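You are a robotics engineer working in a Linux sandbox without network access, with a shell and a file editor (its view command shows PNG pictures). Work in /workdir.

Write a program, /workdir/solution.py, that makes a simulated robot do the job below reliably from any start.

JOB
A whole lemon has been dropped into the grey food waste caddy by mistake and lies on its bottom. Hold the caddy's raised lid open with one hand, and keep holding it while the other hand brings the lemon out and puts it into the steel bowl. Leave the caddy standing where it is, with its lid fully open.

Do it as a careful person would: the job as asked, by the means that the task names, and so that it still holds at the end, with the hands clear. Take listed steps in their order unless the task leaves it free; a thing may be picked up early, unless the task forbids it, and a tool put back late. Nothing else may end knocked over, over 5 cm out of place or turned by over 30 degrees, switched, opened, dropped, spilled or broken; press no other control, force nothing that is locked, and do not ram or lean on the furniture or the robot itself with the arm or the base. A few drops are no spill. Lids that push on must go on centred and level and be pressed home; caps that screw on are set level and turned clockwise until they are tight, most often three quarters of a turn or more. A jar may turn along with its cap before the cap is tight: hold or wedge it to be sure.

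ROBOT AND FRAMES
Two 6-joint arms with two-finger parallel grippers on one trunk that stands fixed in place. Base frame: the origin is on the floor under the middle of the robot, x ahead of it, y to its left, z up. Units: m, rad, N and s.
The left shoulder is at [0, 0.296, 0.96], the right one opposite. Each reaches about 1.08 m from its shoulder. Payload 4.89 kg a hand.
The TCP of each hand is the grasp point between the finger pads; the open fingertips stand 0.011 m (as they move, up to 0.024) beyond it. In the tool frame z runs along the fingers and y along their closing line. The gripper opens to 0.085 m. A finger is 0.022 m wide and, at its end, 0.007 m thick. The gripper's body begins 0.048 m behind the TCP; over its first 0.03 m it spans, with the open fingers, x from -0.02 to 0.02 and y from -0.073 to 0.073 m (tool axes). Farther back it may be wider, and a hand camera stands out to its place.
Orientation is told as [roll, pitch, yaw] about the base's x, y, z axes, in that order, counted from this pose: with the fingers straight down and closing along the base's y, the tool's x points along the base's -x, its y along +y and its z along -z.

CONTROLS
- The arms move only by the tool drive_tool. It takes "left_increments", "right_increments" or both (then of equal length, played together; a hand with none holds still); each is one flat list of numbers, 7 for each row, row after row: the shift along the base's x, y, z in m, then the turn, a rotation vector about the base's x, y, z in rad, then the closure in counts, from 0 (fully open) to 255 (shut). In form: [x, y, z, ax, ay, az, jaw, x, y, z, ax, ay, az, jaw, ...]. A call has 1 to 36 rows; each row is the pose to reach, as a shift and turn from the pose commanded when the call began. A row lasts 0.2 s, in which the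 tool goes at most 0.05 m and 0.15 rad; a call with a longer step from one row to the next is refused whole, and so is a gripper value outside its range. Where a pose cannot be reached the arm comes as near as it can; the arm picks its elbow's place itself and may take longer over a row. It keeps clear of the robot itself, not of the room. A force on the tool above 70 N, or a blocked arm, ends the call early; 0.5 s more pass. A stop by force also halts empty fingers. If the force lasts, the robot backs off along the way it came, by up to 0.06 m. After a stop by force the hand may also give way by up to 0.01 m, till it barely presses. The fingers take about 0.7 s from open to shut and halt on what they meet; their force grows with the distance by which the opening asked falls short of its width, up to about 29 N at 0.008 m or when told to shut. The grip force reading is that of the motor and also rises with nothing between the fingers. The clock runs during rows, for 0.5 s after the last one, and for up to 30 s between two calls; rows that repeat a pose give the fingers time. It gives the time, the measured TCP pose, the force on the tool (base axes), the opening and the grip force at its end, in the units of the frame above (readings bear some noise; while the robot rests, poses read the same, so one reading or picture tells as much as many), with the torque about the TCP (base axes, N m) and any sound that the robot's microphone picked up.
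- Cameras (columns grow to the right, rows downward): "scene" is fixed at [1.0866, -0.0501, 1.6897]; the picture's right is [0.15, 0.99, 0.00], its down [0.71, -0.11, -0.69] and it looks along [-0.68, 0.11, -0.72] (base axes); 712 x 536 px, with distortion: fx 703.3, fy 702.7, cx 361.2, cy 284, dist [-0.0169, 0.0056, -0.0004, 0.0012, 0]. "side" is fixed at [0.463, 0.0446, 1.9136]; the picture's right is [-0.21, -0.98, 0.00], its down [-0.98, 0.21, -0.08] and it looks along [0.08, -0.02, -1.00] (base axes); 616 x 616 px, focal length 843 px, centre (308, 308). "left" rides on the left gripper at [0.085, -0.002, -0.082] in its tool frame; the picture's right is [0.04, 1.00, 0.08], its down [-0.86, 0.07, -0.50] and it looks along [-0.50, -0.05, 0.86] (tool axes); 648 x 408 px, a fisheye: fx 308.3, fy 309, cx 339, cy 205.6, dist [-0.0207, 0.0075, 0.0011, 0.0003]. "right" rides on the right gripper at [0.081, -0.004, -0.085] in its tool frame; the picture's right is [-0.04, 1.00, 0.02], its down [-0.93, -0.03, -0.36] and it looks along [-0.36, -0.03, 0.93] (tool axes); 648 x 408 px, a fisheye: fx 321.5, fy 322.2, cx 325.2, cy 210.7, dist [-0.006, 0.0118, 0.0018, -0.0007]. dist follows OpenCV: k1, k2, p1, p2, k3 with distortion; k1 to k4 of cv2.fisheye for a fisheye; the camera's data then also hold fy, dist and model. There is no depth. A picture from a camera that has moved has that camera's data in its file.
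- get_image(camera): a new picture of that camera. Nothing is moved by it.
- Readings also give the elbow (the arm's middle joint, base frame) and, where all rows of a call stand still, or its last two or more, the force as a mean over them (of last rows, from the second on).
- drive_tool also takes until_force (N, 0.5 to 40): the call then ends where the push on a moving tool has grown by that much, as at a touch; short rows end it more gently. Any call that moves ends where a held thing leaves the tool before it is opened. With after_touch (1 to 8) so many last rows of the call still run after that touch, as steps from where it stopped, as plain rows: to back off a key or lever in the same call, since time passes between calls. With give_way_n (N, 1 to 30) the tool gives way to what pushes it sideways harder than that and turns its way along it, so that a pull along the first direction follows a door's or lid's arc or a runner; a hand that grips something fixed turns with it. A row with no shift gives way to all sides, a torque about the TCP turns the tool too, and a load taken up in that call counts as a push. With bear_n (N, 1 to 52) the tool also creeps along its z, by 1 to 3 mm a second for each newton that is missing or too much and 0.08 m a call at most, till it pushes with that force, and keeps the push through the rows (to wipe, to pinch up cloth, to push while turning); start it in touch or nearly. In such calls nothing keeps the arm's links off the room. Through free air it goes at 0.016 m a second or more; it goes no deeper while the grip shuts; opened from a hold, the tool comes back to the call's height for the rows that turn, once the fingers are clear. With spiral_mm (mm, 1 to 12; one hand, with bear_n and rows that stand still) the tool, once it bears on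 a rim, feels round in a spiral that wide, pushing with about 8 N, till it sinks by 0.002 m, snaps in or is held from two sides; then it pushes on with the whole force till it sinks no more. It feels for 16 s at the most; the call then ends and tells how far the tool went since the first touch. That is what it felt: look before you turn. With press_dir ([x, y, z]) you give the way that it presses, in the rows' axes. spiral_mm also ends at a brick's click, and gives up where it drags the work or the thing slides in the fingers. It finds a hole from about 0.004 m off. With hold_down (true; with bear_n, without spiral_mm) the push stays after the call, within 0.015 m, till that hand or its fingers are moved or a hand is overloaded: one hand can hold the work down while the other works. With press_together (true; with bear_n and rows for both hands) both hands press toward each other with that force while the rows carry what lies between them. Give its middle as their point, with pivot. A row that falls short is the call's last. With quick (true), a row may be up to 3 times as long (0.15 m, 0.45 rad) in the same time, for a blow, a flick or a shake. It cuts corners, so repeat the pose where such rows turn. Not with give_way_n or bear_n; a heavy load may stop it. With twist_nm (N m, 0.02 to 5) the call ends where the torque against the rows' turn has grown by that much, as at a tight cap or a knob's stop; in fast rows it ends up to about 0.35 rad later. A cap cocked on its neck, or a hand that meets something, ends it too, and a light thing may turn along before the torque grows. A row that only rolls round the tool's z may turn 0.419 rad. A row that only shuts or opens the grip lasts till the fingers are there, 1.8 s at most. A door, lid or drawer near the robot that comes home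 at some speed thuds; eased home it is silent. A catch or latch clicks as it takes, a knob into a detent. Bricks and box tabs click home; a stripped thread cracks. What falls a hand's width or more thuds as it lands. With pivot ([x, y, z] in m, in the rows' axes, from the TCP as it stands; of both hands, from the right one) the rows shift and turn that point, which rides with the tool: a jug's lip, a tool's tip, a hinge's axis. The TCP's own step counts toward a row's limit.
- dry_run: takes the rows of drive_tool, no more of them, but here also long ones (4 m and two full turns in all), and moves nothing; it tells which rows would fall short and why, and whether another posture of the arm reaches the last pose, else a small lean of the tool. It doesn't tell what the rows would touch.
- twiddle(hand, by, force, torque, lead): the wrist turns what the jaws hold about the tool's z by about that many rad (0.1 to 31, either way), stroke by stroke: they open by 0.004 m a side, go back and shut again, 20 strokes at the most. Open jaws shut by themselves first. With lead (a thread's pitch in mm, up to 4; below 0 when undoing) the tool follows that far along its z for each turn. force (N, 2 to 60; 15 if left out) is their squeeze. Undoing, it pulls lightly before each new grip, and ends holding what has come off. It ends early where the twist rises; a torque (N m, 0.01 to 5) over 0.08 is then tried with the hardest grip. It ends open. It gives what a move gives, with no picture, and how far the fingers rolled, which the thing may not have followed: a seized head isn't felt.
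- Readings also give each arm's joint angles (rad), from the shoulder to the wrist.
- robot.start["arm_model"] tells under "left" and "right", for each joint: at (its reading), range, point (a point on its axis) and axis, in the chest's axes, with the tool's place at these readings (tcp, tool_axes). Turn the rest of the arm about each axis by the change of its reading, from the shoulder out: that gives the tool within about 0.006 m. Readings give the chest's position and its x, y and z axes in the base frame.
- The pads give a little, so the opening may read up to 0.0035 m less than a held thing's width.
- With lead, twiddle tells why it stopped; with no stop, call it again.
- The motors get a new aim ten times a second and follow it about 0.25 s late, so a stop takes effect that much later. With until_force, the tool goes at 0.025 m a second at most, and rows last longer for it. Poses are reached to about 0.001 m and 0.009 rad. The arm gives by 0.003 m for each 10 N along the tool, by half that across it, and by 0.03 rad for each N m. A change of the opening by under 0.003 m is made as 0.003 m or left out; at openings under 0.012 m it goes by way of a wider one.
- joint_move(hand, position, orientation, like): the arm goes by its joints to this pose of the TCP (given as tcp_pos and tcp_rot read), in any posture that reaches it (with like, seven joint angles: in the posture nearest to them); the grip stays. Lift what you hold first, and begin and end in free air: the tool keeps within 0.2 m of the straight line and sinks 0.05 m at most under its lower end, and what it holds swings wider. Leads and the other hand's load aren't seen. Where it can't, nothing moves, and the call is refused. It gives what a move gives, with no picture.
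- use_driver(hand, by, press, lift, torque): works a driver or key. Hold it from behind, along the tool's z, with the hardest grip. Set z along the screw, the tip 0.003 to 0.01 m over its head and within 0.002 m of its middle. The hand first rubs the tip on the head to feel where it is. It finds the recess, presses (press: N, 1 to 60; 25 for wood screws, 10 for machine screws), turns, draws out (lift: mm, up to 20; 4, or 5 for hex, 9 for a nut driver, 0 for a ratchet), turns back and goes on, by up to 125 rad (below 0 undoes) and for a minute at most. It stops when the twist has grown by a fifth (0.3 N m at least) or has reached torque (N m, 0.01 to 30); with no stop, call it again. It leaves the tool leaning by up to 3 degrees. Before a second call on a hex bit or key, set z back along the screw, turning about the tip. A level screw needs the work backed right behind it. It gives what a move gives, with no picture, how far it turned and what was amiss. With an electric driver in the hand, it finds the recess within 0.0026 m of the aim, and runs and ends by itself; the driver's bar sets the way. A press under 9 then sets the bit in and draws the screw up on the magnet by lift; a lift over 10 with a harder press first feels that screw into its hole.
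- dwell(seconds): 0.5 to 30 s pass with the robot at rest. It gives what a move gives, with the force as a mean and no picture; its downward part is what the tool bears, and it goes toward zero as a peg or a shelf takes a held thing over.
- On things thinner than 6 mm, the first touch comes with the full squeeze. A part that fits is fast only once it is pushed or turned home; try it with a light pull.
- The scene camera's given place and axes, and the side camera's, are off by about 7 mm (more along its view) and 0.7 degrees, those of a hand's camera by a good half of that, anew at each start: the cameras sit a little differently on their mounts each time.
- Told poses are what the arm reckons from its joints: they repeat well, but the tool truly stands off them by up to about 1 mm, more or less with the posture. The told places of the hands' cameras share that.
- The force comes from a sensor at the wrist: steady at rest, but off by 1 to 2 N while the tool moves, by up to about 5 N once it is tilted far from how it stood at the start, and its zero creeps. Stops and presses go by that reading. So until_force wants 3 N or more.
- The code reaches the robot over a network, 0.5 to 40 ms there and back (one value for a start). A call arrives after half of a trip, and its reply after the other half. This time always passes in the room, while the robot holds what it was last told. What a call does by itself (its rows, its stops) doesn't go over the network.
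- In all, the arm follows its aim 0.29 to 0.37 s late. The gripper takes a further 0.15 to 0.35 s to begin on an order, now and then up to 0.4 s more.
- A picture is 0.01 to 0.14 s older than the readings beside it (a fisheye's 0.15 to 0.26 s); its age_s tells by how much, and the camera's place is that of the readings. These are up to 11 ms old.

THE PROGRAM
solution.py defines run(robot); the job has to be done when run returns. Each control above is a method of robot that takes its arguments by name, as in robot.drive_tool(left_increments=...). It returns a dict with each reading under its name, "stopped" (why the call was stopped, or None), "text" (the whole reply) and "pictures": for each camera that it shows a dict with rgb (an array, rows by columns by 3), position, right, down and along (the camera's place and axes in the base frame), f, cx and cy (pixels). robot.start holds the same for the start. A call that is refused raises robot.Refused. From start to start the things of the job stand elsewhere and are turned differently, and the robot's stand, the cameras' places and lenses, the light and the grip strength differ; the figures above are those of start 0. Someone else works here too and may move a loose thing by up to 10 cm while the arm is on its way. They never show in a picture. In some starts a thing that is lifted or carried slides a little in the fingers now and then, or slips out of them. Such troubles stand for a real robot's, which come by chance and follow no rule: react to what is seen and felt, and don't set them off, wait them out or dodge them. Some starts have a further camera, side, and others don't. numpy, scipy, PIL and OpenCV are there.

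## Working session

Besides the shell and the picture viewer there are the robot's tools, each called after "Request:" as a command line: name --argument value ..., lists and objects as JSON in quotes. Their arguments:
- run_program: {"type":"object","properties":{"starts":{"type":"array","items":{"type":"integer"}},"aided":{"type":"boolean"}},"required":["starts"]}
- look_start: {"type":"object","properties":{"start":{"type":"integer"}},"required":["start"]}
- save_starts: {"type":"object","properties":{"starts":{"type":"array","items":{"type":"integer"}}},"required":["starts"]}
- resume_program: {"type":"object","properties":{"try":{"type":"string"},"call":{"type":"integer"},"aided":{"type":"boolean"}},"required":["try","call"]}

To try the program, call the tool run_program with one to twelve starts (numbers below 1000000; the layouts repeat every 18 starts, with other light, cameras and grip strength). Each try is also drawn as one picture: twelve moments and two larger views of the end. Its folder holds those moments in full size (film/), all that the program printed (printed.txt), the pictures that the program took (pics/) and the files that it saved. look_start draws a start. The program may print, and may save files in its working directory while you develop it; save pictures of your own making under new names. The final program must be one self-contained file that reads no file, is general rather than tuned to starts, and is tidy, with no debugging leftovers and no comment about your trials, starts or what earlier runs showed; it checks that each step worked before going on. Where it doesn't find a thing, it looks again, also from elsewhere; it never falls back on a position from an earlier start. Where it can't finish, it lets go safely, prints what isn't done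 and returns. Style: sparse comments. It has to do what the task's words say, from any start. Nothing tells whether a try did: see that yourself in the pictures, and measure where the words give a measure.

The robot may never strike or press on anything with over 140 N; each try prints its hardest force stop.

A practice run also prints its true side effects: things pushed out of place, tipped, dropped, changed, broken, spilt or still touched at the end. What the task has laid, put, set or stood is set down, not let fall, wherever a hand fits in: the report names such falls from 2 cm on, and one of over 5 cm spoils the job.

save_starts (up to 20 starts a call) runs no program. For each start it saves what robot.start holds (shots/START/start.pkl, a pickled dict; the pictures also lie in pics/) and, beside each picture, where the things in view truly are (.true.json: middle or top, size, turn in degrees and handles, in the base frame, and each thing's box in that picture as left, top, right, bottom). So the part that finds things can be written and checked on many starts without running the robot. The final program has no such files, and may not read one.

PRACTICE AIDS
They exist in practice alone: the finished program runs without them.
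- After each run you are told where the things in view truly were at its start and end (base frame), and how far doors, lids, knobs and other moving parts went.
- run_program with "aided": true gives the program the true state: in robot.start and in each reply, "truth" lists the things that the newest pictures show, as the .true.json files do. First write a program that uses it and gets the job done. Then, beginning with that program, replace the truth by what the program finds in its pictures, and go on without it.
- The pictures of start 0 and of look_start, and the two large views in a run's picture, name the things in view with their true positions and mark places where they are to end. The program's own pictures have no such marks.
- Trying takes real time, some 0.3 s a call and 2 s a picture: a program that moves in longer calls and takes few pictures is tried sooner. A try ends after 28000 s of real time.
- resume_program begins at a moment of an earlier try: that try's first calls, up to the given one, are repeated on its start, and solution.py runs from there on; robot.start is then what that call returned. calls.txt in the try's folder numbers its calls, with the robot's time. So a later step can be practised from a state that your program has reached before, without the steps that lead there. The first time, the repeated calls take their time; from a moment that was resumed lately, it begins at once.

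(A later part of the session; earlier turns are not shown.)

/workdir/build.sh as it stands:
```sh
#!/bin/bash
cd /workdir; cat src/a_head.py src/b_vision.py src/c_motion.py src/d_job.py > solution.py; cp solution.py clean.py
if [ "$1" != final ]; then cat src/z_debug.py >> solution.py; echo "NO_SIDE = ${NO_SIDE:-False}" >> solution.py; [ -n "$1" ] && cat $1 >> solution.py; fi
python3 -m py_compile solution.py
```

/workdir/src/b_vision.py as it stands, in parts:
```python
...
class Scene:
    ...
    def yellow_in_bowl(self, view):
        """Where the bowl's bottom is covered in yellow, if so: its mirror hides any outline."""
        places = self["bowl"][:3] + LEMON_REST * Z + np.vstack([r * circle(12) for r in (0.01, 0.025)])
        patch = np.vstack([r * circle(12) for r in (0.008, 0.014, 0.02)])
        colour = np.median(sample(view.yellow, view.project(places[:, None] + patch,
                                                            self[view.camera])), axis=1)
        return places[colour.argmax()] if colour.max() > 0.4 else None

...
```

```bash
cd /workdir && cat src/d_job.py src/z_debug.py
```

```text
# ---------------------------------------------------------------- the job

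class Job:
    SURVEY_SPOTS = [(0.58, 0.2), (0.68, 0.16), (0.5, 0.32), (0.72, 0.34), (0.58, 0.2)]
    CLOSE_LOOKS = [(1.1, 0.35, 0.0), (0.0, 0.1, -0.5), (0.0, 0.15, 0.2), (-1.5, 0.2, 0.0)]

    def __init__(self, robot):
        self.rig = Rig(robot)
        self.scene = Scene(robot.start["pictures"])
        self.home = {hand: self.rig.pose(hand) for hand in HANDS}
        self.holder, self.picker = HANDS
        self.way_out = {}
        self.grasp = None
        self.loaded = False
        self.undone = {"lemon": "the lemon is not in the bowl",
                       "lid": "the lid is not confirmed fully open",
                       "hands": "the hands are not drawn back"}

    def planner(self, hand):
        other = HANDS[1 - HANDS.index(hand)]
        return Planner(self.rig.arms[hand], self.scene, self.rig.spheres(other))

    def travel(self, hand, goal):
        """Goes to a pose through free air."""
        rig = self.rig
        loaded = self.loaded and hand == self.picker
        spheres = np.vstack([hand_spheres(rig.opening(hand)), LEMON_SPHERE * loaded])
        for slack in (0.004, 0.004, 0.02):
            path = self.planner(hand).route(rig.pose(hand), goal, spheres)
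            if loaded:
                self.keep_grip()
            rig.follow(hand, path, 0.03 if loaded else 0.04)
            if loaded:
                self.keep_grip()
            if rig.is_at(hand, goal, slack):
                return
        raise Failure(f"the {hand} arm did not reach its goal")

    def keep_grip(self, squeeze=0.8 * LIGHT_SQUEEZE):
        """Closes in small steps to a light squeeze, since a hard one would crush the lemon."""
        rig, hand = self.rig, self.picker
        rig.wait(0.5)
        while rig.squeeze(hand) < squeeze and rig.asked[hand] > 0.04:
            rig.set_opening(hand, rig.asked[hand] - JAW_STEP)
        self.loaded = rig.squeeze(hand) >= squeeze
        if not self.loaded:
            raise Setback("the lemon is not in the fingers")
        self.scene.put_lemon(rig.pose(hand)[0])

    def back_out(self, hand):
        """Leaves the caddy, bowl or lid the way that the hand came."""
        if hand not in self.way_out:
            return
        for slack in (0.004, 0.004, 0.02):
            self.rig.follow(hand, [self.way_out[hand]], stride=0.02)
            if self.rig.is_at(hand, self.way_out[hand], slack):
                del self.way_out[hand]
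                return
        raise Failure(f"the {hand} hand could not be drawn back")

    def let_go(self, hand):
        self.rig.set_opening(hand, max(self.rig.asked[hand], RELEASE_OPENING))
        self.loaded = self.loaded and hand != self.picker
        self.back_out(hand)

    # ---- looking

    def overlook(self, aside, distance, yaw=0.0, lean_x=0.0, lean_y=0.0):
        """A pose whose camera sees the caddy's mouth, or a point aside of it toward the lid."""
        caddy = self.scene["caddy"]
        side = np.sign(np.cos(caddy[3]))
        target = caddy[:3] + caddy[4] * CADDY_HEIGHT * Z + side * aside * Y
        axes = hand_axes(side * yaw, side * lean_x, lean_y)
        return target - axes @ [0.08 - 0.25 * distance, 0, distance - 0.08], axes

    def over_caddy(self):
        return self.overlook(0.0, 0.2, -0.8, 0.3)

    def over_bowl(self):
        return self.planner(self.picker).place(self.rig.pose(self.picker))[0]

    def survey(self):
        """Finds the things from above. The hand on the lid's side becomes the holder."""
        rig, start = self.rig, self.rig.robot.start
        views = [rig.view(*entry) for entry in start["pictures"].items()]
        height = start["chest position"][2] + 0.38
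        for x, y in self.SURVEY_SPOTS:
            for hand, side in zip(HANDS, (1, -1)):
                position, axes = rig.pose(hand)
                rig.follow(hand, [(np.array([*position[:2], height]), axes),
                                  (np.array([x, side * y, height]), FINGERS_DOWN)])
            views += rig.look(*HANDS, *([] if views else rig.fixed_cameras))
            self.scene = Scene(start["pictures"])
            if self.scene.discover(views):
                self.holder, self.picker = HANDS[::int(np.sign(np.cos(self.scene["caddy"][3])))]
                if self.inspect(views):
                    return
            views = []
        raise Failure("the caddy, the lemon and the bowl were not all found")

    def inspect(self, views):
        """Looks from several sides, which fixes both the things and the cameras' mounts."""
        rig, scene = self.rig, self.scene
        self.travel(self.holder, self.overlook(0.13, 0.33, lean_y=-0.6))
        views = views + rig.look(self.holder)
        self.travel(self.holder, self.overlook(0.3, 0.35))
        for angles in self.CLOSE_LOOKS:
            self.travel(self.picker, self.overlook(0.0, 0.24, *angles))
            views += rig.look(self.picker)
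            scene.calibrate(views, list(PARTS), (0.012, 0.004, 0))
            if not scene.shown(views[-1:], "tub"):
                return False
        scene.note_lookalikes(views)
        self.travel(self.picker, self.over_caddy())
        return scene.shown(views, "tub")

    def find(self, thing, *first):
        """Finds a thing afresh: with the named cameras, with all, then from other places."""
        rig, scene = self.rig, self.scene
        finder = {"caddy": scene.find_caddy, "bowl": scene.find_bowl, "lemon": scene.find_lemon}[thing]
        others = [camera for camera in (*HANDS, *rig.fixed_cameras) if camera not in first]
        for vantage in (None, self.over_caddy, self.over_bowl, lambda: self.home[self.picker]):
            if vantage:
                self.travel(self.picker, vantage())
            views = []
            for cameras in (first, others):
                views += rig.look(*cameras)
                if finder(views):
                    return views
        raise Failure(f"the {thing} was lost from sight")

    # ---- the lid

    def lid_grip(self, angle=None):
        """Poses above and astride the middle of the lid's free edge."""
        caddy = self.scene["caddy"]
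        middle, lid_axes = lid_frame(np.append(caddy[:5], angle or caddy[5]))
        hinge, outward, _ = lid_axes.T
        near = -np.sign(hinge[0]) * hinge
        axes = np.column_stack([near, np.cross(near, outward), -outward]) @ turn(-0.25 * Y)
        edge = middle + caddy[4] * LID_SHAPE[1] * outward
        return (edge + 0.06 * outward, axes), (edge - 0.008 * outward, axes)

    def holds_lid(self):
        return self.rig.squeeze(self.holder) > 4 and 0.007 < self.rig.opening(self.holder) < 0.022

    def lid_is_open(self):
        return self.scene["caddy"][5] > LID_OPEN - 0.04

    def hold_lid(self):
        rig, hand = self.rig, self.holder
        for _ in range(6):
            if self.holds_lid():
                return
            if hand in self.way_out:
                self.let_go(hand)
            self.travel(hand, self.lid_grip()[0])
            self.find("caddy", *HANDS)
            above, astride = self.lid_grip()
            if not rig.is_at(hand, above, 0.01):
                continue
            self.way_out[hand] = above
            rig.follow(hand, [astride], stride=0.01, until_force=6)
            self.find("caddy", self.picker)
            if rig.is_at(hand, self.lid_grip()[1], 0.006):
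                rig.set_opening(hand, 0.03)
                rig.set_opening(hand, LID_OPENING)
                if self.holds_lid() and not self.lid_is_open():
                    self.swing_lid_open()
        if not self.holds_lid():
            raise Failure("the lid could not be gripped")

    def swing_lid_open(self):
        caddy = self.scene["caddy"]
        for angle in np.linspace(caddy[5], LID_OPEN, int((LID_OPEN - caddy[5]) / 0.1) + 2)[1:]:
            if not self.rig.follow(self.holder, [self.lid_grip(angle)[1]], 0.005, until_force=4):
                break
            caddy[5] = angle
        self.way_out[self.holder] = self.lid_grip()[0]

    def release_lid(self):
        for attempt in range(3):
            if attempt:
                self.hold_lid()
            self.let_go(self.holder)
            self.find("caddy", *HANDS)
            if self.lid_is_open():
                return
        raise Failure("the lid does not stay fully open")

    # ---- the lemon

    def check_lemon(self, planned, views, slack):
        if not self.scene.find_lemon(views):
            raise Setback("the lemon is not under the hand")
        change = self.scene["lemon"] - planned
        if max(norm(change[:2]), 0.015 * abs(np.sin(change[3]))) > slack:
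            raise Setback("the lemon has moved")

    def reach_lemon(self):
        """Brings the open fingers round the lemon, watching it on the way."""
        rig, scene, hand = self.rig, self.scene, self.picker
        caddy, lemon = scene["caddy"], scene["lemon"]
        high, low, room = self.planner(hand).pick(rig.pose(hand), lemon)
        if room < 0:
            raise Failure("the hand has no room round the lemon")
        self.travel(hand, high)
        rig.set_opening(hand, FULL_OPENING)
        self.check_lemon(lemon, self.find("caddy", hand), 0.003)
        if norm(scene["caddy"][:2] - caddy[:2]) > 0.003 or not rig.is_at(hand, high):
            raise Setback("the caddy has moved")
        self.way_out[hand], self.grasp = high, (high, low)
        self.descend(blend(low, high, 0.055 / norm(high[0] - low[0])))
        self.check_lemon(lemon, rig.look(hand), 0.005)
        self.descend(low)

    def descend(self, goal):
        self.rig.follow(self.picker, [goal], stride=0.01, until_force=5)
        if not self.rig.is_at(self.picker, goal):
            raise Setback("the hand met something on its way down")

    def relay_lemon(self, lemon):
        rig, hand = self.rig, self.picker
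        opening = np.clip(rig.opening(hand) + 0.012, RELEASE_OPENING, FULL_OPENING)
        high, low = self.planner(hand).relaying(rig.pose(hand), lemon, opening, self.grasp[0][0][2])
        if rig.follow(hand, [(low[0] + 0.002 * Z, low[1])], 0.01, until_force=10):
            self.way_out[hand] = high
        else:
            rig.follow(hand, [self.grasp[1]], 0.01, until_force=10)
        rig.set_opening(hand, opening)

    def pick_lemon(self, choosy):
        """Lifts the lemon out. If choosy, a poor grip only serves to lay it better."""
        rig, scene, hand = self.rig, self.scene, self.picker
        planned = scene["lemon"]
        self.reach_lemon()
        rig.set_opening(hand, RELEASE_OPENING)
        self.keep_grip(LIGHT_SQUEEZE)
        scene.find_lemon(rig.look(hand))
        lemon = np.append(scene["lemon"][:3], planned[3:])
        position, axes = rig.pose(hand)
        secure = (abs((lemon[:3] - position) @ axes[:, 0]) < 0.007
                  and skew(axes, lemon) < SQUARE_ENOUGH + 0.05
                  and rig.opening(hand) < 2 * lemon[4] * LEMON_RADII[2])
        if choosy and not secure:
            if in_caddy(scene["caddy"], lemon):
                self.relay_lemon(lemon)
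            raise Setback("the lemon needs a squarer grip")
        self.back_out(hand)
        self.keep_grip()

    def lower_lemon(self, high, low):
        """Lowers the lemon till it is borne. False if that is not at the expected height."""
        rig, hand = self.rig, self.picker
        self.way_out[hand] = high
        rig.follow(hand, [blend(low, high, 0.03 / norm(high[0] - low[0]))], 0.01, until_force=4)
        if not rig.reading["stopped"]:
            rig.follow(hand, [(low[0] - 0.012 * Z, low[1])], 0.004, until_force=4)
        return rig.pose(hand)[0][2] < low[0][2] + 0.026

    def place_lemon(self):
        rig, scene, hand = self.rig, self.scene, self.picker
        scene.find_bowl(rig.look(self.holder, *rig.fixed_cameras))
        for _ in range(6):
            bowl = scene["bowl"]
            high, low, room = self.planner(hand).place(rig.pose(hand))
            if room < 0:
                raise Failure("the arm has no room over the bowl")
            self.travel(hand, high)
            self.find("bowl", hand, self.holder)
            self.hold_lid()
            if rig.is_at(hand, high, 0.02) and norm(scene["bowl"][:2] - bowl[:2]) < 0.004:
                if self.lower_lemon(high, low):
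                    self.let_go(hand)
                    return
                self.back_out(hand)
                self.keep_grip()
        raise Failure("the lemon could not be lowered into the bowl")

    def move_lemon(self):
        rig, scene = self.rig, self.scene
        for attempt in range(12):
            self.hold_lid()
            try:
                self.pick_lemon(choosy=attempt < 8)
                self.place_lemon()
            except Setback as setback:
                print("Looking again:", setback)
                self.let_go(self.picker)
                rig.wait(2.0)
            self.find("lemon", self.picker)
            if not in_caddy(scene["caddy"], scene["lemon"]):
                self.find("bowl", *HANDS)
                if in_bowl(scene["bowl"], scene["lemon"]):
                    return
        raise Failure("the lemon could not be brought over")

    # ---- as a whole

    def withdraw(self):
        for hand in (self.picker, self.holder):
            self.travel(hand, self.home[hand])
        del self.undone["hands"]

    def run(self):
        self.survey()
        self.move_lemon()
        del self.undone["lemon"]
        self.travel(self.picker, self.overlook(0.0, 0.28, *self.CLOSE_LOOKS[1]))
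        self.release_lid()
        del self.undone["lid"]
        self.withdraw()

    def give_up(self):
        """Puts a held lemon back where it was taken, and frees both hands."""
        if self.loaded:
            with contextlib.suppress(Setback):
                self.back_out(self.picker)
                self.travel(self.picker, self.grasp[0])
                self.lower_lemon(*self.grasp)
        for hand in (self.picker, self.holder):
            self.let_go(hand)
        if self.grasp:
            self.withdraw()


def run(robot):
    job = Job(robot)
    try:
        job.run()
    except (Failure, robot.Refused) as failure:
        print("Stopped:", failure)
        with contextlib.suppress(Failure, robot.Refused):
            job.give_up()
        print("Not done:", "; ".join(job.undone.values()))


import pickle, time
_run = run
_LOG = []
_T = {}
_OUT = open("log.txt", "w")
def _log(*a):
    print(*a, file=_OUT, flush=True)
def _fmt(x):
    if isinstance(x, np.ndarray):
        if x.shape == (3, 3):
            return "R" + str(np.round(Rotation.from_matrix(x @ FINGERS_DOWN).as_euler("xyz", degrees=True)).astype(int).tolist())
        return str(np.round(x, 4).tolist())
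    if isinstance(x, (list, tuple)):
        return "(" + " ".join(_fmt(v) for v in x) + ")"
    if isinstance(x, View):
        return x.camera
    return f"{x:.4f}" if isinstance(x, float) else str(x)
def _wrap(cls, name, extra=None):
    f = getattr(cls, name)
    def g(self, *a, **k):
        t = time.process_time(); r = f(self, *a, **k)
        _log(f"  {name} {time.process_time()-t:.1f}s ->", _fmt(r), extra(self, *a) if extra else "")
        return r
    setattr(cls, name, g)
for _n in ("pick", "place", "route", "relaying"):
    if hasattr(Planner, _n): _wrap(Planner, _n)
_wrap(Scene, "settle", lambda s, v, th, *g: f"{th} {_fmt(s[th])} " + (" ".join(f"{x.camera}:{s.support([x], 'tub' if th == 'caddy' else th):.2f}" for x in v) if s[th] is not None else ""))
_wrap(Scene, "calibrate", lambda s, *a: " ".join(f"{k} {_fmt(v)}" for k, v in s.state.items() if k in ("caddy", "bowl", "lemon")))
class _Proxy:
    def __init__(self, robot):
        self.r = robot; self.start = dict(robot.start); self.Refused = robot.Refused
        if NO_SIDE: self.start["pictures"] = {c: p for c, p in robot.start["pictures"].items() if c != "side"}
        _LOG.append(("start", {}, self.start)); self.truth(robot.start)
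    def truth(self, r):
        for t in r.get("truth") or []:
            if t["name"] in ("lemon", "steel scraps bowl", "food waste caddy", "food waste caddy lid"):
                v = (t["centre"], t.get("yaw"), t.get("tilt"), t.get("now"), t.get("foot_top_z"))
                if _T.get(t["name"]) != v: _log("    TRUE", t["name"][-9:], *[x for x in v if x is not None])
                _T[t["name"]] = v
    def __getattr__(self, name):
        def call(**k):
            r = getattr(self.r, name)(**k); _LOG.append((name, k, r))
            if name == "drive_tool":
                h = "left" if "left_increments" in k else "right"
                snd = [l for l in r["text"].split("\n") if "sound" in l or "heard" in l]
                _log(len(_LOG) - 1, r["time_s"], h, len(k[h + "_increments"]) // 7, r[h + "_tcp_pos"], "jaw", k[h + "_increments"][-1], r[h + "_opening"], r[h + "_gripper_force"], "F", r["left_wrist_force"], r["right_wrist_force"], r["stopped"] or "", *snd)
            self.truth(r)
            return r
        return call
def run(robot):
    try:
        _run(_Proxy(robot))
    finally:
        pickle.dump(_LOG, open("log.pkl", "wb"))
```

```bash
cd /workdir && sed -n 86,114p src/b_vision.py; cat ed.py summ.py; sed -i 's/colour.max() > 0.4 else/colour.max() > 0.33 else/' src/b_vision.py && ./build.sh && echo built
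```

```text
    """The things' places and the cameras' mounting errors, fitted to edges in pictures."""

    SPREAD = {"caddy": [0.05, 0.05, 0.03, 0.3, 0.1, 0.1], "bowl": [0.05, 0.05, 0.01, 0.04],
              "lemon": [0.05, 0.05, 0.03, 1.0, 0.05]}
    DRIFT = {"caddy": [0.05, 0.05, 1e-4, 0.3, 1e-4, 0.2], "bowl": [0.05, 0.05, 0.001, 0.01],
             "lemon": [0.05, 0.05, 0.001, 1.0, 1e-4]}
    ENOUGH = {"tub": 0.68, "bowl": 0.68, "lemon": 0.58}
    MOUNT_SPREAD = np.array([0.007, 0.007, 0.012, 0.012, 0.012, 0.012])

    def __init__(self, cameras):
        self.state = {camera: np.zeros(6) for camera in cameras}
        self.lookalikes = []

    def __getitem__(self, name):
        return self.state[name]

    def expected(self, view, part):
        """Indices, pixels, normals and brightness steps of a part's edge points in a view."""
        thing, outline = PARTS[part]
        error = self[view.camera]
        eye = view.eye(error)
        points, across, tangent, rise, visible = outline(self[thing], eye)
        pixels = view.project(points, error)
        normals = unit(view.project(points + 1e-4 * tangent, error) - pixels) @ [[0, 1], [-1, 0]]
        normals *= np.sign(dot(normals, view.project(points + 1e-4 * across, error) - pixels))[:, None]
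        visible = visible & ~behind_spheres(view.spheres, eye, points)
        visible &= ((pixels > 4) & (pixels < view.size - 5)).all(axis=1)
        if part != "lemon":
            visible &= ~behind_spheres(LEMON_SPHERE + [*self["lemon"][:3], 0], eye, points)
class F:
    def __init__(s,p): s.p='/workdir/src/'+p; s.s=open(s.p).read()
    def __enter__(s): return s
    def __exit__(s,e,*a):
        if not e: open(s.p,'w').write(s.s)
    def __call__(s,a,b,n=1):
        assert s.s.count(a)==n,(s.s.count(a),a); s.s=s.s.replace(a,b)
    def between(s,a,b,new):
        i=s.s.index(a);j=s.s.index(b,i); s.s=s.s[:i]+new+s.s[j:]
import sys,glob,pickle,numpy as np,re
from dev import *
for d in sorted(sum((glob.glob(f'/workdir/runs/{a}_start*') for a in sys.argv[1:]),[]),key=lambda d:int(d.split('start')[1])):
    try: L=pickle.load(open(d+'/log.pkl','rb'))
    except Exception as e: print(d,'no log');continue
    T={};ev=[];first={};lid=[];hold=[];fs=[0]
    for i,(nm,k,r) in enumerate(L):
        if nm in('drive_tool','start','dwell'): last=r
        if nm=='drive_tool':
            if 'right_increments' in k: jaw=k['right_increments'][-1]
            if r['stopped'] and 'changed by as much' not in r['stopped']: ev.append(f"{i}:STOP {r['stopped'][11:90]}")
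            elif r['stopped'] and r['right_gripper_force']<3: ev.append(f"{i}:touch")
        held=last['right_gripper_force']>3
        for t in r.get('truth') or []:
            n=t['name'];c=np.array(t['centre']);first.setdefault(n,c)
            if n=='food waste caddy lid': lid.append(t['now'])
            if n=='lemon' and held and nm=='drive_tool':
                R=Ro.from_euler('xyz',last['right_tcp_rot']).as_matrix()@R0
                hold.append('%d,%d,%d/%.0f/%.0fN'%(*np.round((c-last['right_tcp_pos'])@R*1000),last['right_opening']*1000,last['right_gripper_force']));fs.append(last['right_gripper_force'])
            if n in('lemon','steel scraps bowl','food waste caddy') and n in T and np.linalg.norm(c-T[n])>(.006 if n=='lemon' else .003) and not(n=='lemon' and held):
                ev.append(f"{i}:{n[-5:]}{np.round((c-T[n])*1000).astype(int).tolist()}".replace(' ',''))
            T[n]=c
    mv=lambda n:round(np.linalg.norm(T[n]-first[n])*1000) if n in T else None
    print(d.split('/')[-1],'t',last['time_s'],'caddy',mv('food waste caddy'),'bowl',mv('steel scraps bowl'),'lid',lid and (min(lid),lid[-1]),'L-B',T and np.round((T['lemon']-T['steel scraps bowl'])*1000),'|',' '.join(hold[1:2]+hold[-2:-1]),'max',max(fs),'|',*ev)
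built
```

Request:
run_program --starts '[20]' --aided true

```text
start 20: the program ran to its end; ended at 135 s after 64 calls; force stops 0; side effects: none; picture: runs/018_start20/film.png
truly, at the start (base frame, m): food waste caddy lid middle [0.678, -0.018, 1.142], turned to 108.0 degrees (shut 0.0, open 108.0); lemon middle [0.674, -0.158, 0.875], turned -92.0 degrees; steel scraps bowl middle [0.627, 0.228, 0.878], turned 107.0 degrees
truly, at the end (base frame, m): food waste caddy lid middle [0.678, -0.015, 1.142], turned to 108.0 degrees (shut 0.0, open 108.0); lemon middle [0.643, 0.209, 0.876], turned -59.0 degrees; steel scraps bowl middle [0.628, 0.228, 0.878], turned 106.0 degrees
truly, parts that move: food waste caddy lid turns from 0 (shut) to 108 (open) degrees: 108 at the start, 107.4 to 108 on the way, 108 at the end; food waste caddy handle turns from -94 (shut) to 94 (open) degrees: -94 at the start, -94 to -94 on the way, -94 at the end
```

Request:
run_program --starts '[21,22,23,24,25,26,27,28,29,30,31,32]' --aided true

```text
start 21: the program ran to its end; ended at 138 s after 65 calls; force stops 0; side effects: none; picture: runs/019_start21/film.png
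truly, at the start (base frame, m): food waste caddy lid middle [0.678, 0.02, 1.146], turned to 108.0 degrees (shut 0.0, open 108.0); lemon middle [0.692, -0.119, 0.878], turned -84.0 degrees; steel scraps bowl middle [0.578, 0.211, 0.882], turned 101.0 degrees; food waste caddy handle middle [0.682, -0.019, 1.011], turned to -94.0 degrees (shut -94.0, open 94.0)
truly, at the end (base frame, m): food waste caddy lid middle [0.678, 0.023, 1.146], turned to 108.0 degrees (shut 0.0, open 108.0); lemon middle [0.605, 0.209, 0.878], turned -69.0 degrees; steel scraps bowl middle [0.578, 0.211, 0.882], turned 101.0 degrees; food waste caddy handle middle [0.682, -0.016, 1.011], turned to -94.0 degrees (shut -94.0, open 94.0)
truly, parts that move: food waste caddy lid turns from 0 (shut) to 108 (open) degrees: 108 at the start, 107.5 to 108 on the way, 108 at the end; food waste caddy handle turns from -94 (shut) to 94 (open) degrees: -94 at the start, -94 to -94 on the way, -94 at the end

start 22: the program ran to its end; ended at 145 s after 69 calls; force stops 0; side effects: none; picture: runs/019_start22/film.png
truly, at the start (base frame, m): food waste caddy lid middle [0.609, 0.044, 1.105], turned to 108.0 degrees (shut 0.0, open 108.0); lemon middle [0.624, -0.082, 0.866], turned -83.0 degrees; steel scraps bowl middle [0.566, 0.397, 0.869], turned 21.0 degrees; food waste caddy handle middle [0.614, 0.009, 0.983], turned to -94.0 degrees (shut -94.0, open 94.0); food waste caddy middle [0.624, -0.082, 0.925], turned 7.0 degrees
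truly, at the end (base frame, m): food waste caddy lid middle [0.609, 0.047, 1.105], turned to 108.0 degrees (shut 0.0, open 108.0); lemon middle [0.573, 0.409, 0.866], turned 23.0 degrees; steel scraps bowl middle [0.566, 0.397, 0.869], turned 21.0 degrees; food waste caddy handle middle [0.613, 0.011, 0.983], turned to -94.0 degrees (shut -94.0, open 94.0); food waste caddy middle [0.624, -0.08, 0.925], turned 7.0 degrees
truly, parts that move: food waste caddy lid turns from 0 (shut) to 108 (open) degrees: 108 at the start, 107.8 to 108 on the way, 108 at the end; food waste caddy handle turns from -94 (shut) to 94 (open) degrees: -94 at the start, -94 to -94 on the way, -94 at the end
Looking again: the lemon has moved

start 23: the program ran to its end; ended at 146 s after 69 calls; force stops 0; side effects: none; picture: runs/019_start23/film.png
truly, at the start (base frame, m): food waste caddy lid middle [0.654, -0.101, 1.131], turned to 108.0 degrees (shut 0.0, open 108.0); lemon middle [0.639, -0.233, 0.879], turned -97.0 degrees; steel scraps bowl middle [0.627, 0.126, 0.883], turned -88.0 degrees; food waste caddy handle middle [0.65, -0.138, 1.003], turned to -94.0 degrees (shut -94.0, open 94.0); food waste caddy middle [0.639, -0.233, 0.943], turned -7.0 degrees
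truly, at the end (base frame, m): food waste caddy lid middle [0.654, -0.099, 1.131], turned to 108.0 degrees (shut 0.0, open 108.0); lemon middle [0.639, 0.119, 0.88], turned -30.0 degrees; steel scraps bowl middle [0.627, 0.126, 0.883], turned -88.0 degrees; food waste caddy handle middle [0.649, -0.136, 1.003], turned to -94.0 degrees (shut -94.0, open 94.0); food waste caddy middle [0.638, -0.23, 0.943], turned -7.0 degrees
truly, parts that move: food waste caddy lid turns from 0 (shut) to 108 (open) degrees: 108 at the start, 107.3 to 108 on the way, 108 at the end; food waste caddy handle turns from -94 (shut) to 94 (open) degrees: -94 at the start, -94 to -94 on the way, -94 at the end
Looking again: the lemon has moved

start 24: the program ran to its end; ended at 154 s after 69 calls; force stops 0; side effects: none; picture: runs/019_start24/film.png
truly, at the start (base frame, m): food waste caddy lid middle [0.636, -0.087, 1.103], turned to 108.0 degrees (shut 0.0, open 108.0); lemon middle [0.625, -0.211, 0.87], turned -95.0 degrees; steel scraps bowl middle [0.585, 0.098, 0.873], turned -168.0 degrees; food waste caddy handle middle [0.633, -0.122, 0.983], turned to -94.0 degrees (shut -94.0, open 94.0); food waste caddy middle [0.625, -0.211, 0.927], turned -5.0 degrees
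truly, at the end (base frame, m): food waste caddy lid middle [0.636, -0.085, 1.103], turned to 108.0 degrees (shut 0.0, open 108.0); lemon middle [0.597, 0.09, 0.87], turned -40.0 degrees; steel scraps bowl middle [0.585, 0.098, 0.873], turned -168.0 degrees; food waste caddy handle middle [0.633, -0.12, 0.983], turned to -94.0 degrees (shut -94.0, open 94.0); food waste caddy middle [0.625, -0.208, 0.927], turned -5.0 degrees
truly, parts that move: food waste caddy lid turns from 0 (shut) to 108 (open) degrees: 108 at the start, 107.6 to 108 on the way, 108 at the end; food waste caddy handle turns from -94 (shut) to 94 (open) degrees: -94 at the start, -94 to -94 on the way, -94 at the end
Looking again: the lemon has moved

start 25: the program ran to its end; ended at 192 s after 82 calls; force stops 0; side effects: none; picture: runs/019_start25/film.png
truly, at the start (base frame, m): food waste caddy lid middle [0.647, 0.009, 1.14], turned to 108.0 degrees (shut 0.0, open 108.0); lemon middle [0.649, -0.13, 0.875], turned -89.0 degrees; steel scraps bowl middle [0.574, 0.372, 0.878], turned -11.0 degrees; food waste caddy handle middle [0.647, -0.03, 1.006], turned to -94.0 degrees (shut -94.0, open 94.0); food waste caddy middle [0.649, -0.13, 0.943], turned 1.0 degrees
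truly, at the end (base frame, m): food waste caddy lid middle [0.647, 0.013, 1.14], turned to 108.0 degrees (shut 0.0, open 108.0); lemon middle [0.576, 0.377, 0.875], turned -108.0 degrees; steel scraps bowl middle [0.574, 0.371, 0.878], turned -11.0 degrees; food waste caddy handle middle [0.647, -0.026, 1.006], turned to -94.0 degrees (shut -94.0, open 94.0); food waste caddy middle [0.649, -0.127, 0.943], turned 1.0 degrees
truly, parts that move: food waste caddy lid turns from 0 (shut) to 108 (open) degrees: 108 at the start, 107.6 to 108 on the way, 108 at the end; food waste caddy handle turns from -94 (shut) to 94 (open) degrees: -94 at the start, -94 to -94 on the way, -94 at the end
Looking again: the lemon has moved
Looking again: the lemon is not under the hand
Looking again: the lemon is not under the hand

start 26: the program ran to its end; ended at 205 s after 87 calls; force stops 0; side effects: none; picture: runs/019_start26/film.png
truly, at the start (base frame, m): food waste caddy lid middle [0.618, -0.029, 1.104], turned to 108.0 degrees (shut 0.0, open 108.0); lemon middle [0.622, -0.15, 0.876], turned -88.0 degrees; steel scraps bowl middle [0.537, 0.156, 0.88], turned -78.0 degrees; food waste caddy handle middle [0.619, -0.063, 0.987], turned to -94.0 degrees (shut -94.0, open 94.0)
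truly, at the end (base frame, m): food waste caddy lid middle [0.618, -0.027, 1.104], turned to 108.0 degrees (shut 0.0, open 108.0); lemon middle [0.558, 0.141, 0.876], turned 145.0 degrees; steel scraps bowl middle [0.538, 0.155, 0.88], turned -78.0 degrees; food waste caddy handle middle [0.619, -0.061, 0.987], turned to -94.0 degrees (shut -94.0, open 94.0)
truly, parts that move: food waste caddy lid turns from 0 (shut) to 108 (open) degrees: 108 at the start, 107.9 to 108 on the way, 108 at the end; food waste caddy handle turns from -94 (shut) to 94 (open) degrees: -94 at the start, -94 to -94 on the way, -94 at the end
Looking again: the lemon has moved
Looking again: the lemon needs a squarer grip

start 27: the program ran to its end; ended at 154 s after 70 calls; force stops 0; side effects: none; picture: runs/019_start27/film.png
truly, at the start (base frame, m): food waste caddy lid middle [0.651, -0.094, 1.141], turned to 108.0 degrees (shut 0.0, open 108.0); lemon middle [0.637, -0.234, 0.872], turned -96.0 degrees; steel scraps bowl middle [0.663, 0.179, 0.875], turned -62.0 degrees; food waste caddy handle middle [0.647, -0.134, 1.005], turned to -94.0 degrees (shut -94.0, open 94.0); food waste caddy middle [0.637, -0.234, 0.941], turned -6.0 degrees
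truly, at the end (base frame, m): food waste caddy lid middle [0.651, -0.091, 1.141], turned to 108.0 degrees (shut 0.0, open 108.0); lemon middle [0.671, 0.168, 0.871], turned -59.0 degrees; steel scraps bowl middle [0.663, 0.179, 0.875], turned -62.0 degrees; food waste caddy handle middle [0.647, -0.13, 1.005], turned to -94.0 degrees (shut -94.0, open 94.0); food waste caddy middle [0.636, -0.231, 0.941], turned -6.0 degrees
truly, parts that move: food waste caddy lid turns from 0 (shut) to 108 (open) degrees: 108 at the start, 107.5 to 108 on the way, 108 at the end; food waste caddy handle turns from -94 (shut) to 94 (open) degrees: -94 at the start, -94 to -94 on the way, -94 at the end
Looking again: the lemon has moved

start 28: the program ran to its end; ended at 172 s after 68 calls; force stops 0; side effects: none; picture: runs/019_start28/film.png
truly, at the start (base frame, m): food waste caddy lid middle [0.616, -0.133, 1.101], turned to 108.0 degrees (shut 0.0, open 108.0); lemon middle [0.604, -0.257, 0.866], turned -96.0 degrees; steel scraps bowl middle [0.592, 0.238, 0.869], turned 141.0 degrees; food waste caddy handle middle [0.612, -0.168, 0.98], turned to -94.0 degrees (shut -94.0, open 94.0); food waste caddy middle [0.604, -0.257, 0.923], turned -6.0 degrees
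truly, at the end (base frame, m): food waste caddy lid middle [0.616, -0.131, 1.101], turned to 108.0 degrees (shut 0.0, open 108.0); lemon middle [0.591, 0.244, 0.866], turned -91.0 degrees; steel scraps bowl middle [0.592, 0.238, 0.869], turned 141.0 degrees; food waste caddy handle middle [0.612, -0.166, 0.98], turned to -94.0 degrees (shut -94.0, open 94.0); food waste caddy middle [0.603, -0.255, 0.923], turned -6.0 degrees
truly, parts that move: food waste caddy lid turns from 0 (shut) to 108 (open) degrees: 108 at the start, 107.6 to 108 on the way, 108 at the end; food waste caddy handle turns from -94 (shut) to 94 (open) degrees: -94 at the start, -94 to -94 on the way, -94 at the end
Looking again: the lemon has moved

start 29: the program ran to its end; ended at 143 s after 69 calls; force stops 0; side effects: none; picture: runs/019_start29/film.png
truly, at the start (base frame, m): food waste caddy lid middle [0.628, -0.019, 1.113], turned to 108.0 degrees (shut 0.0, open 108.0); lemon middle [0.633, -0.15, 0.863], turned -88.0 degrees; steel scraps bowl middle [0.568, 0.227, 0.867], turned 30.0 degrees; food waste caddy handle middle [0.629, -0.055, 0.986], turned to -94.0 degrees (shut -94.0, open 94.0); food waste caddy middle [0.633, -0.15, 0.926], turned 2.0 degrees
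truly, at the end (base frame, m): food waste caddy lid middle [0.628, -0.016, 1.113], turned to 108.0 degrees (shut 0.0, open 108.0); lemon middle [0.58, 0.22, 0.864], turned -27.0 degrees; steel scraps bowl middle [0.568, 0.227, 0.867], turned 30.0 degrees; food waste caddy handle middle [0.629, -0.053, 0.986], turned to -94.0 degrees (shut -94.0, open 94.0); food waste caddy middle [0.633, -0.147, 0.926], turned 2.0 degrees
truly, parts that move: food waste caddy lid turns from 0 (shut) to 108 (open) degrees: 108 at the start, 107.5 to 108 on the way, 108 at the end; food waste caddy handle turns from -94 (shut) to 94 (open) degrees: -94 at the start, -94 to -94 on the way, -94 at the end
Looking again: the lemon has moved

start 30: the program ran to its end; ended at 145 s after 68 calls; force stops 0; side effects: none; picture: runs/019_start30/film.png
truly, at the start (base frame, m): food waste caddy lid middle [0.616, -0.127, 1.134], turned to 108.0 degrees (shut 0.0, open 108.0); lemon middle [0.603, -0.259, 0.882], turned -95.0 degrees; steel scraps bowl middle [0.574, 0.144, 0.885], turned 58.0 degrees; food waste caddy handle middle [0.612, -0.164, 1.006], turned to -94.0 degrees (shut -94.0, open 94.0)
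truly, at the end (base frame, m): food waste caddy lid middle [0.616, -0.126, 1.134], turned to 108.0 degrees (shut 0.0, open 108.0); lemon middle [0.576, 0.137, 0.882], turned -54.0 degrees; steel scraps bowl middle [0.574, 0.144, 0.885], turned 58.0 degrees; food waste caddy handle middle [0.612, -0.163, 1.006], turned to -94.0 degrees (shut -94.0, open 94.0)
truly, parts that move: food waste caddy lid turns from 0 (shut) to 108 (open) degrees: 108 at the start, 107.8 to 108 on the way, 108 at the end; food waste caddy handle turns from -94 (shut) to 94 (open) degrees: -94 at the start, -94 to -94 on the way, -94 at the end
Looking again: the lemon has moved

start 31: the program ran to its end; ended at 142 s after 65 calls; force stops 0; side effects: none; picture: runs/019_start31/film.png
truly, at the start (base frame, m): food waste caddy lid middle [0.591, -0.08, 1.129], turned to 108.0 degrees (shut 0.0, open 108.0); lemon middle [0.587, -0.219, 0.863], turned -91.0 degrees; steel scraps bowl middle [0.593, 0.271, 0.867], turned 64.0 degrees; food waste caddy handle middle [0.59, -0.119, 0.995], turned to -94.0 degrees (shut -94.0, open 94.0); food waste caddy middle [0.587, -0.219, 0.931], turned -1.0 degrees
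truly, at the end (base frame, m): food waste caddy lid middle [0.591, -0.078, 1.129], turned to 108.0 degrees (shut 0.0, open 108.0); lemon middle [0.606, 0.261, 0.863], turned -77.0 degrees; steel scraps bowl middle [0.593, 0.27, 0.867], turned 64.0 degrees; food waste caddy handle middle [0.59, -0.117, 0.995], turned to -94.0 degrees (shut -94.0, open 94.0); food waste caddy middle [0.588, -0.217, 0.931], turned -1.0 degrees
truly, parts that move: food waste caddy lid turns from 0 (shut) to 108 (open) degrees: 108 at the start, 107.4 to 108 on the way, 108 at the end; food waste caddy handle turns from -94 (shut) to 94 (open) degrees: -94 at the start, -94 to -94 on the way, -94 at the end

start 32: the program ran to its end; ended at 145 s after 69 calls; force stops 0; side effects: none; picture: runs/019_start32/film.png
truly, at the start (base frame, m): food waste caddy lid middle [0.586, -0.043, 1.129], turned to 108.0 degrees (shut 0.0, open 108.0); lemon middle [0.578, -0.179, 0.87], turned -94.0 degrees; steel scraps bowl middle [0.551, 0.314, 0.874], turned -48.0 degrees; food waste caddy handle middle [0.584, -0.081, 0.998], turned to -94.0 degrees (shut -94.0, open 94.0); food waste caddy middle [0.578, -0.179, 0.936], turned -4.0 degrees
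truly, at the end (base frame, m): food waste caddy lid middle [0.586, -0.04, 1.129], turned to 108.0 degrees (shut 0.0, open 108.0); lemon middle [0.555, 0.307, 0.87], turned -67.0 degrees; steel scraps bowl middle [0.551, 0.314, 0.874], turned -48.0 degrees; food waste caddy handle middle [0.584, -0.079, 0.998], turned to -94.0 degrees (shut -94.0, open 94.0); food waste caddy middle [0.578, -0.176, 0.936], turned -4.0 degrees
truly, parts that move: food waste caddy lid turns from 0 (shut) to 108 (open) degrees: 108 at the start, 107.3 to 108 on the way, 108 at the end; food waste caddy handle turns from -94 (shut) to 94 (open) degrees: -94 at the start, -94 to -94 on the way, -94 at the end
Looking again: the lemon has moved
```

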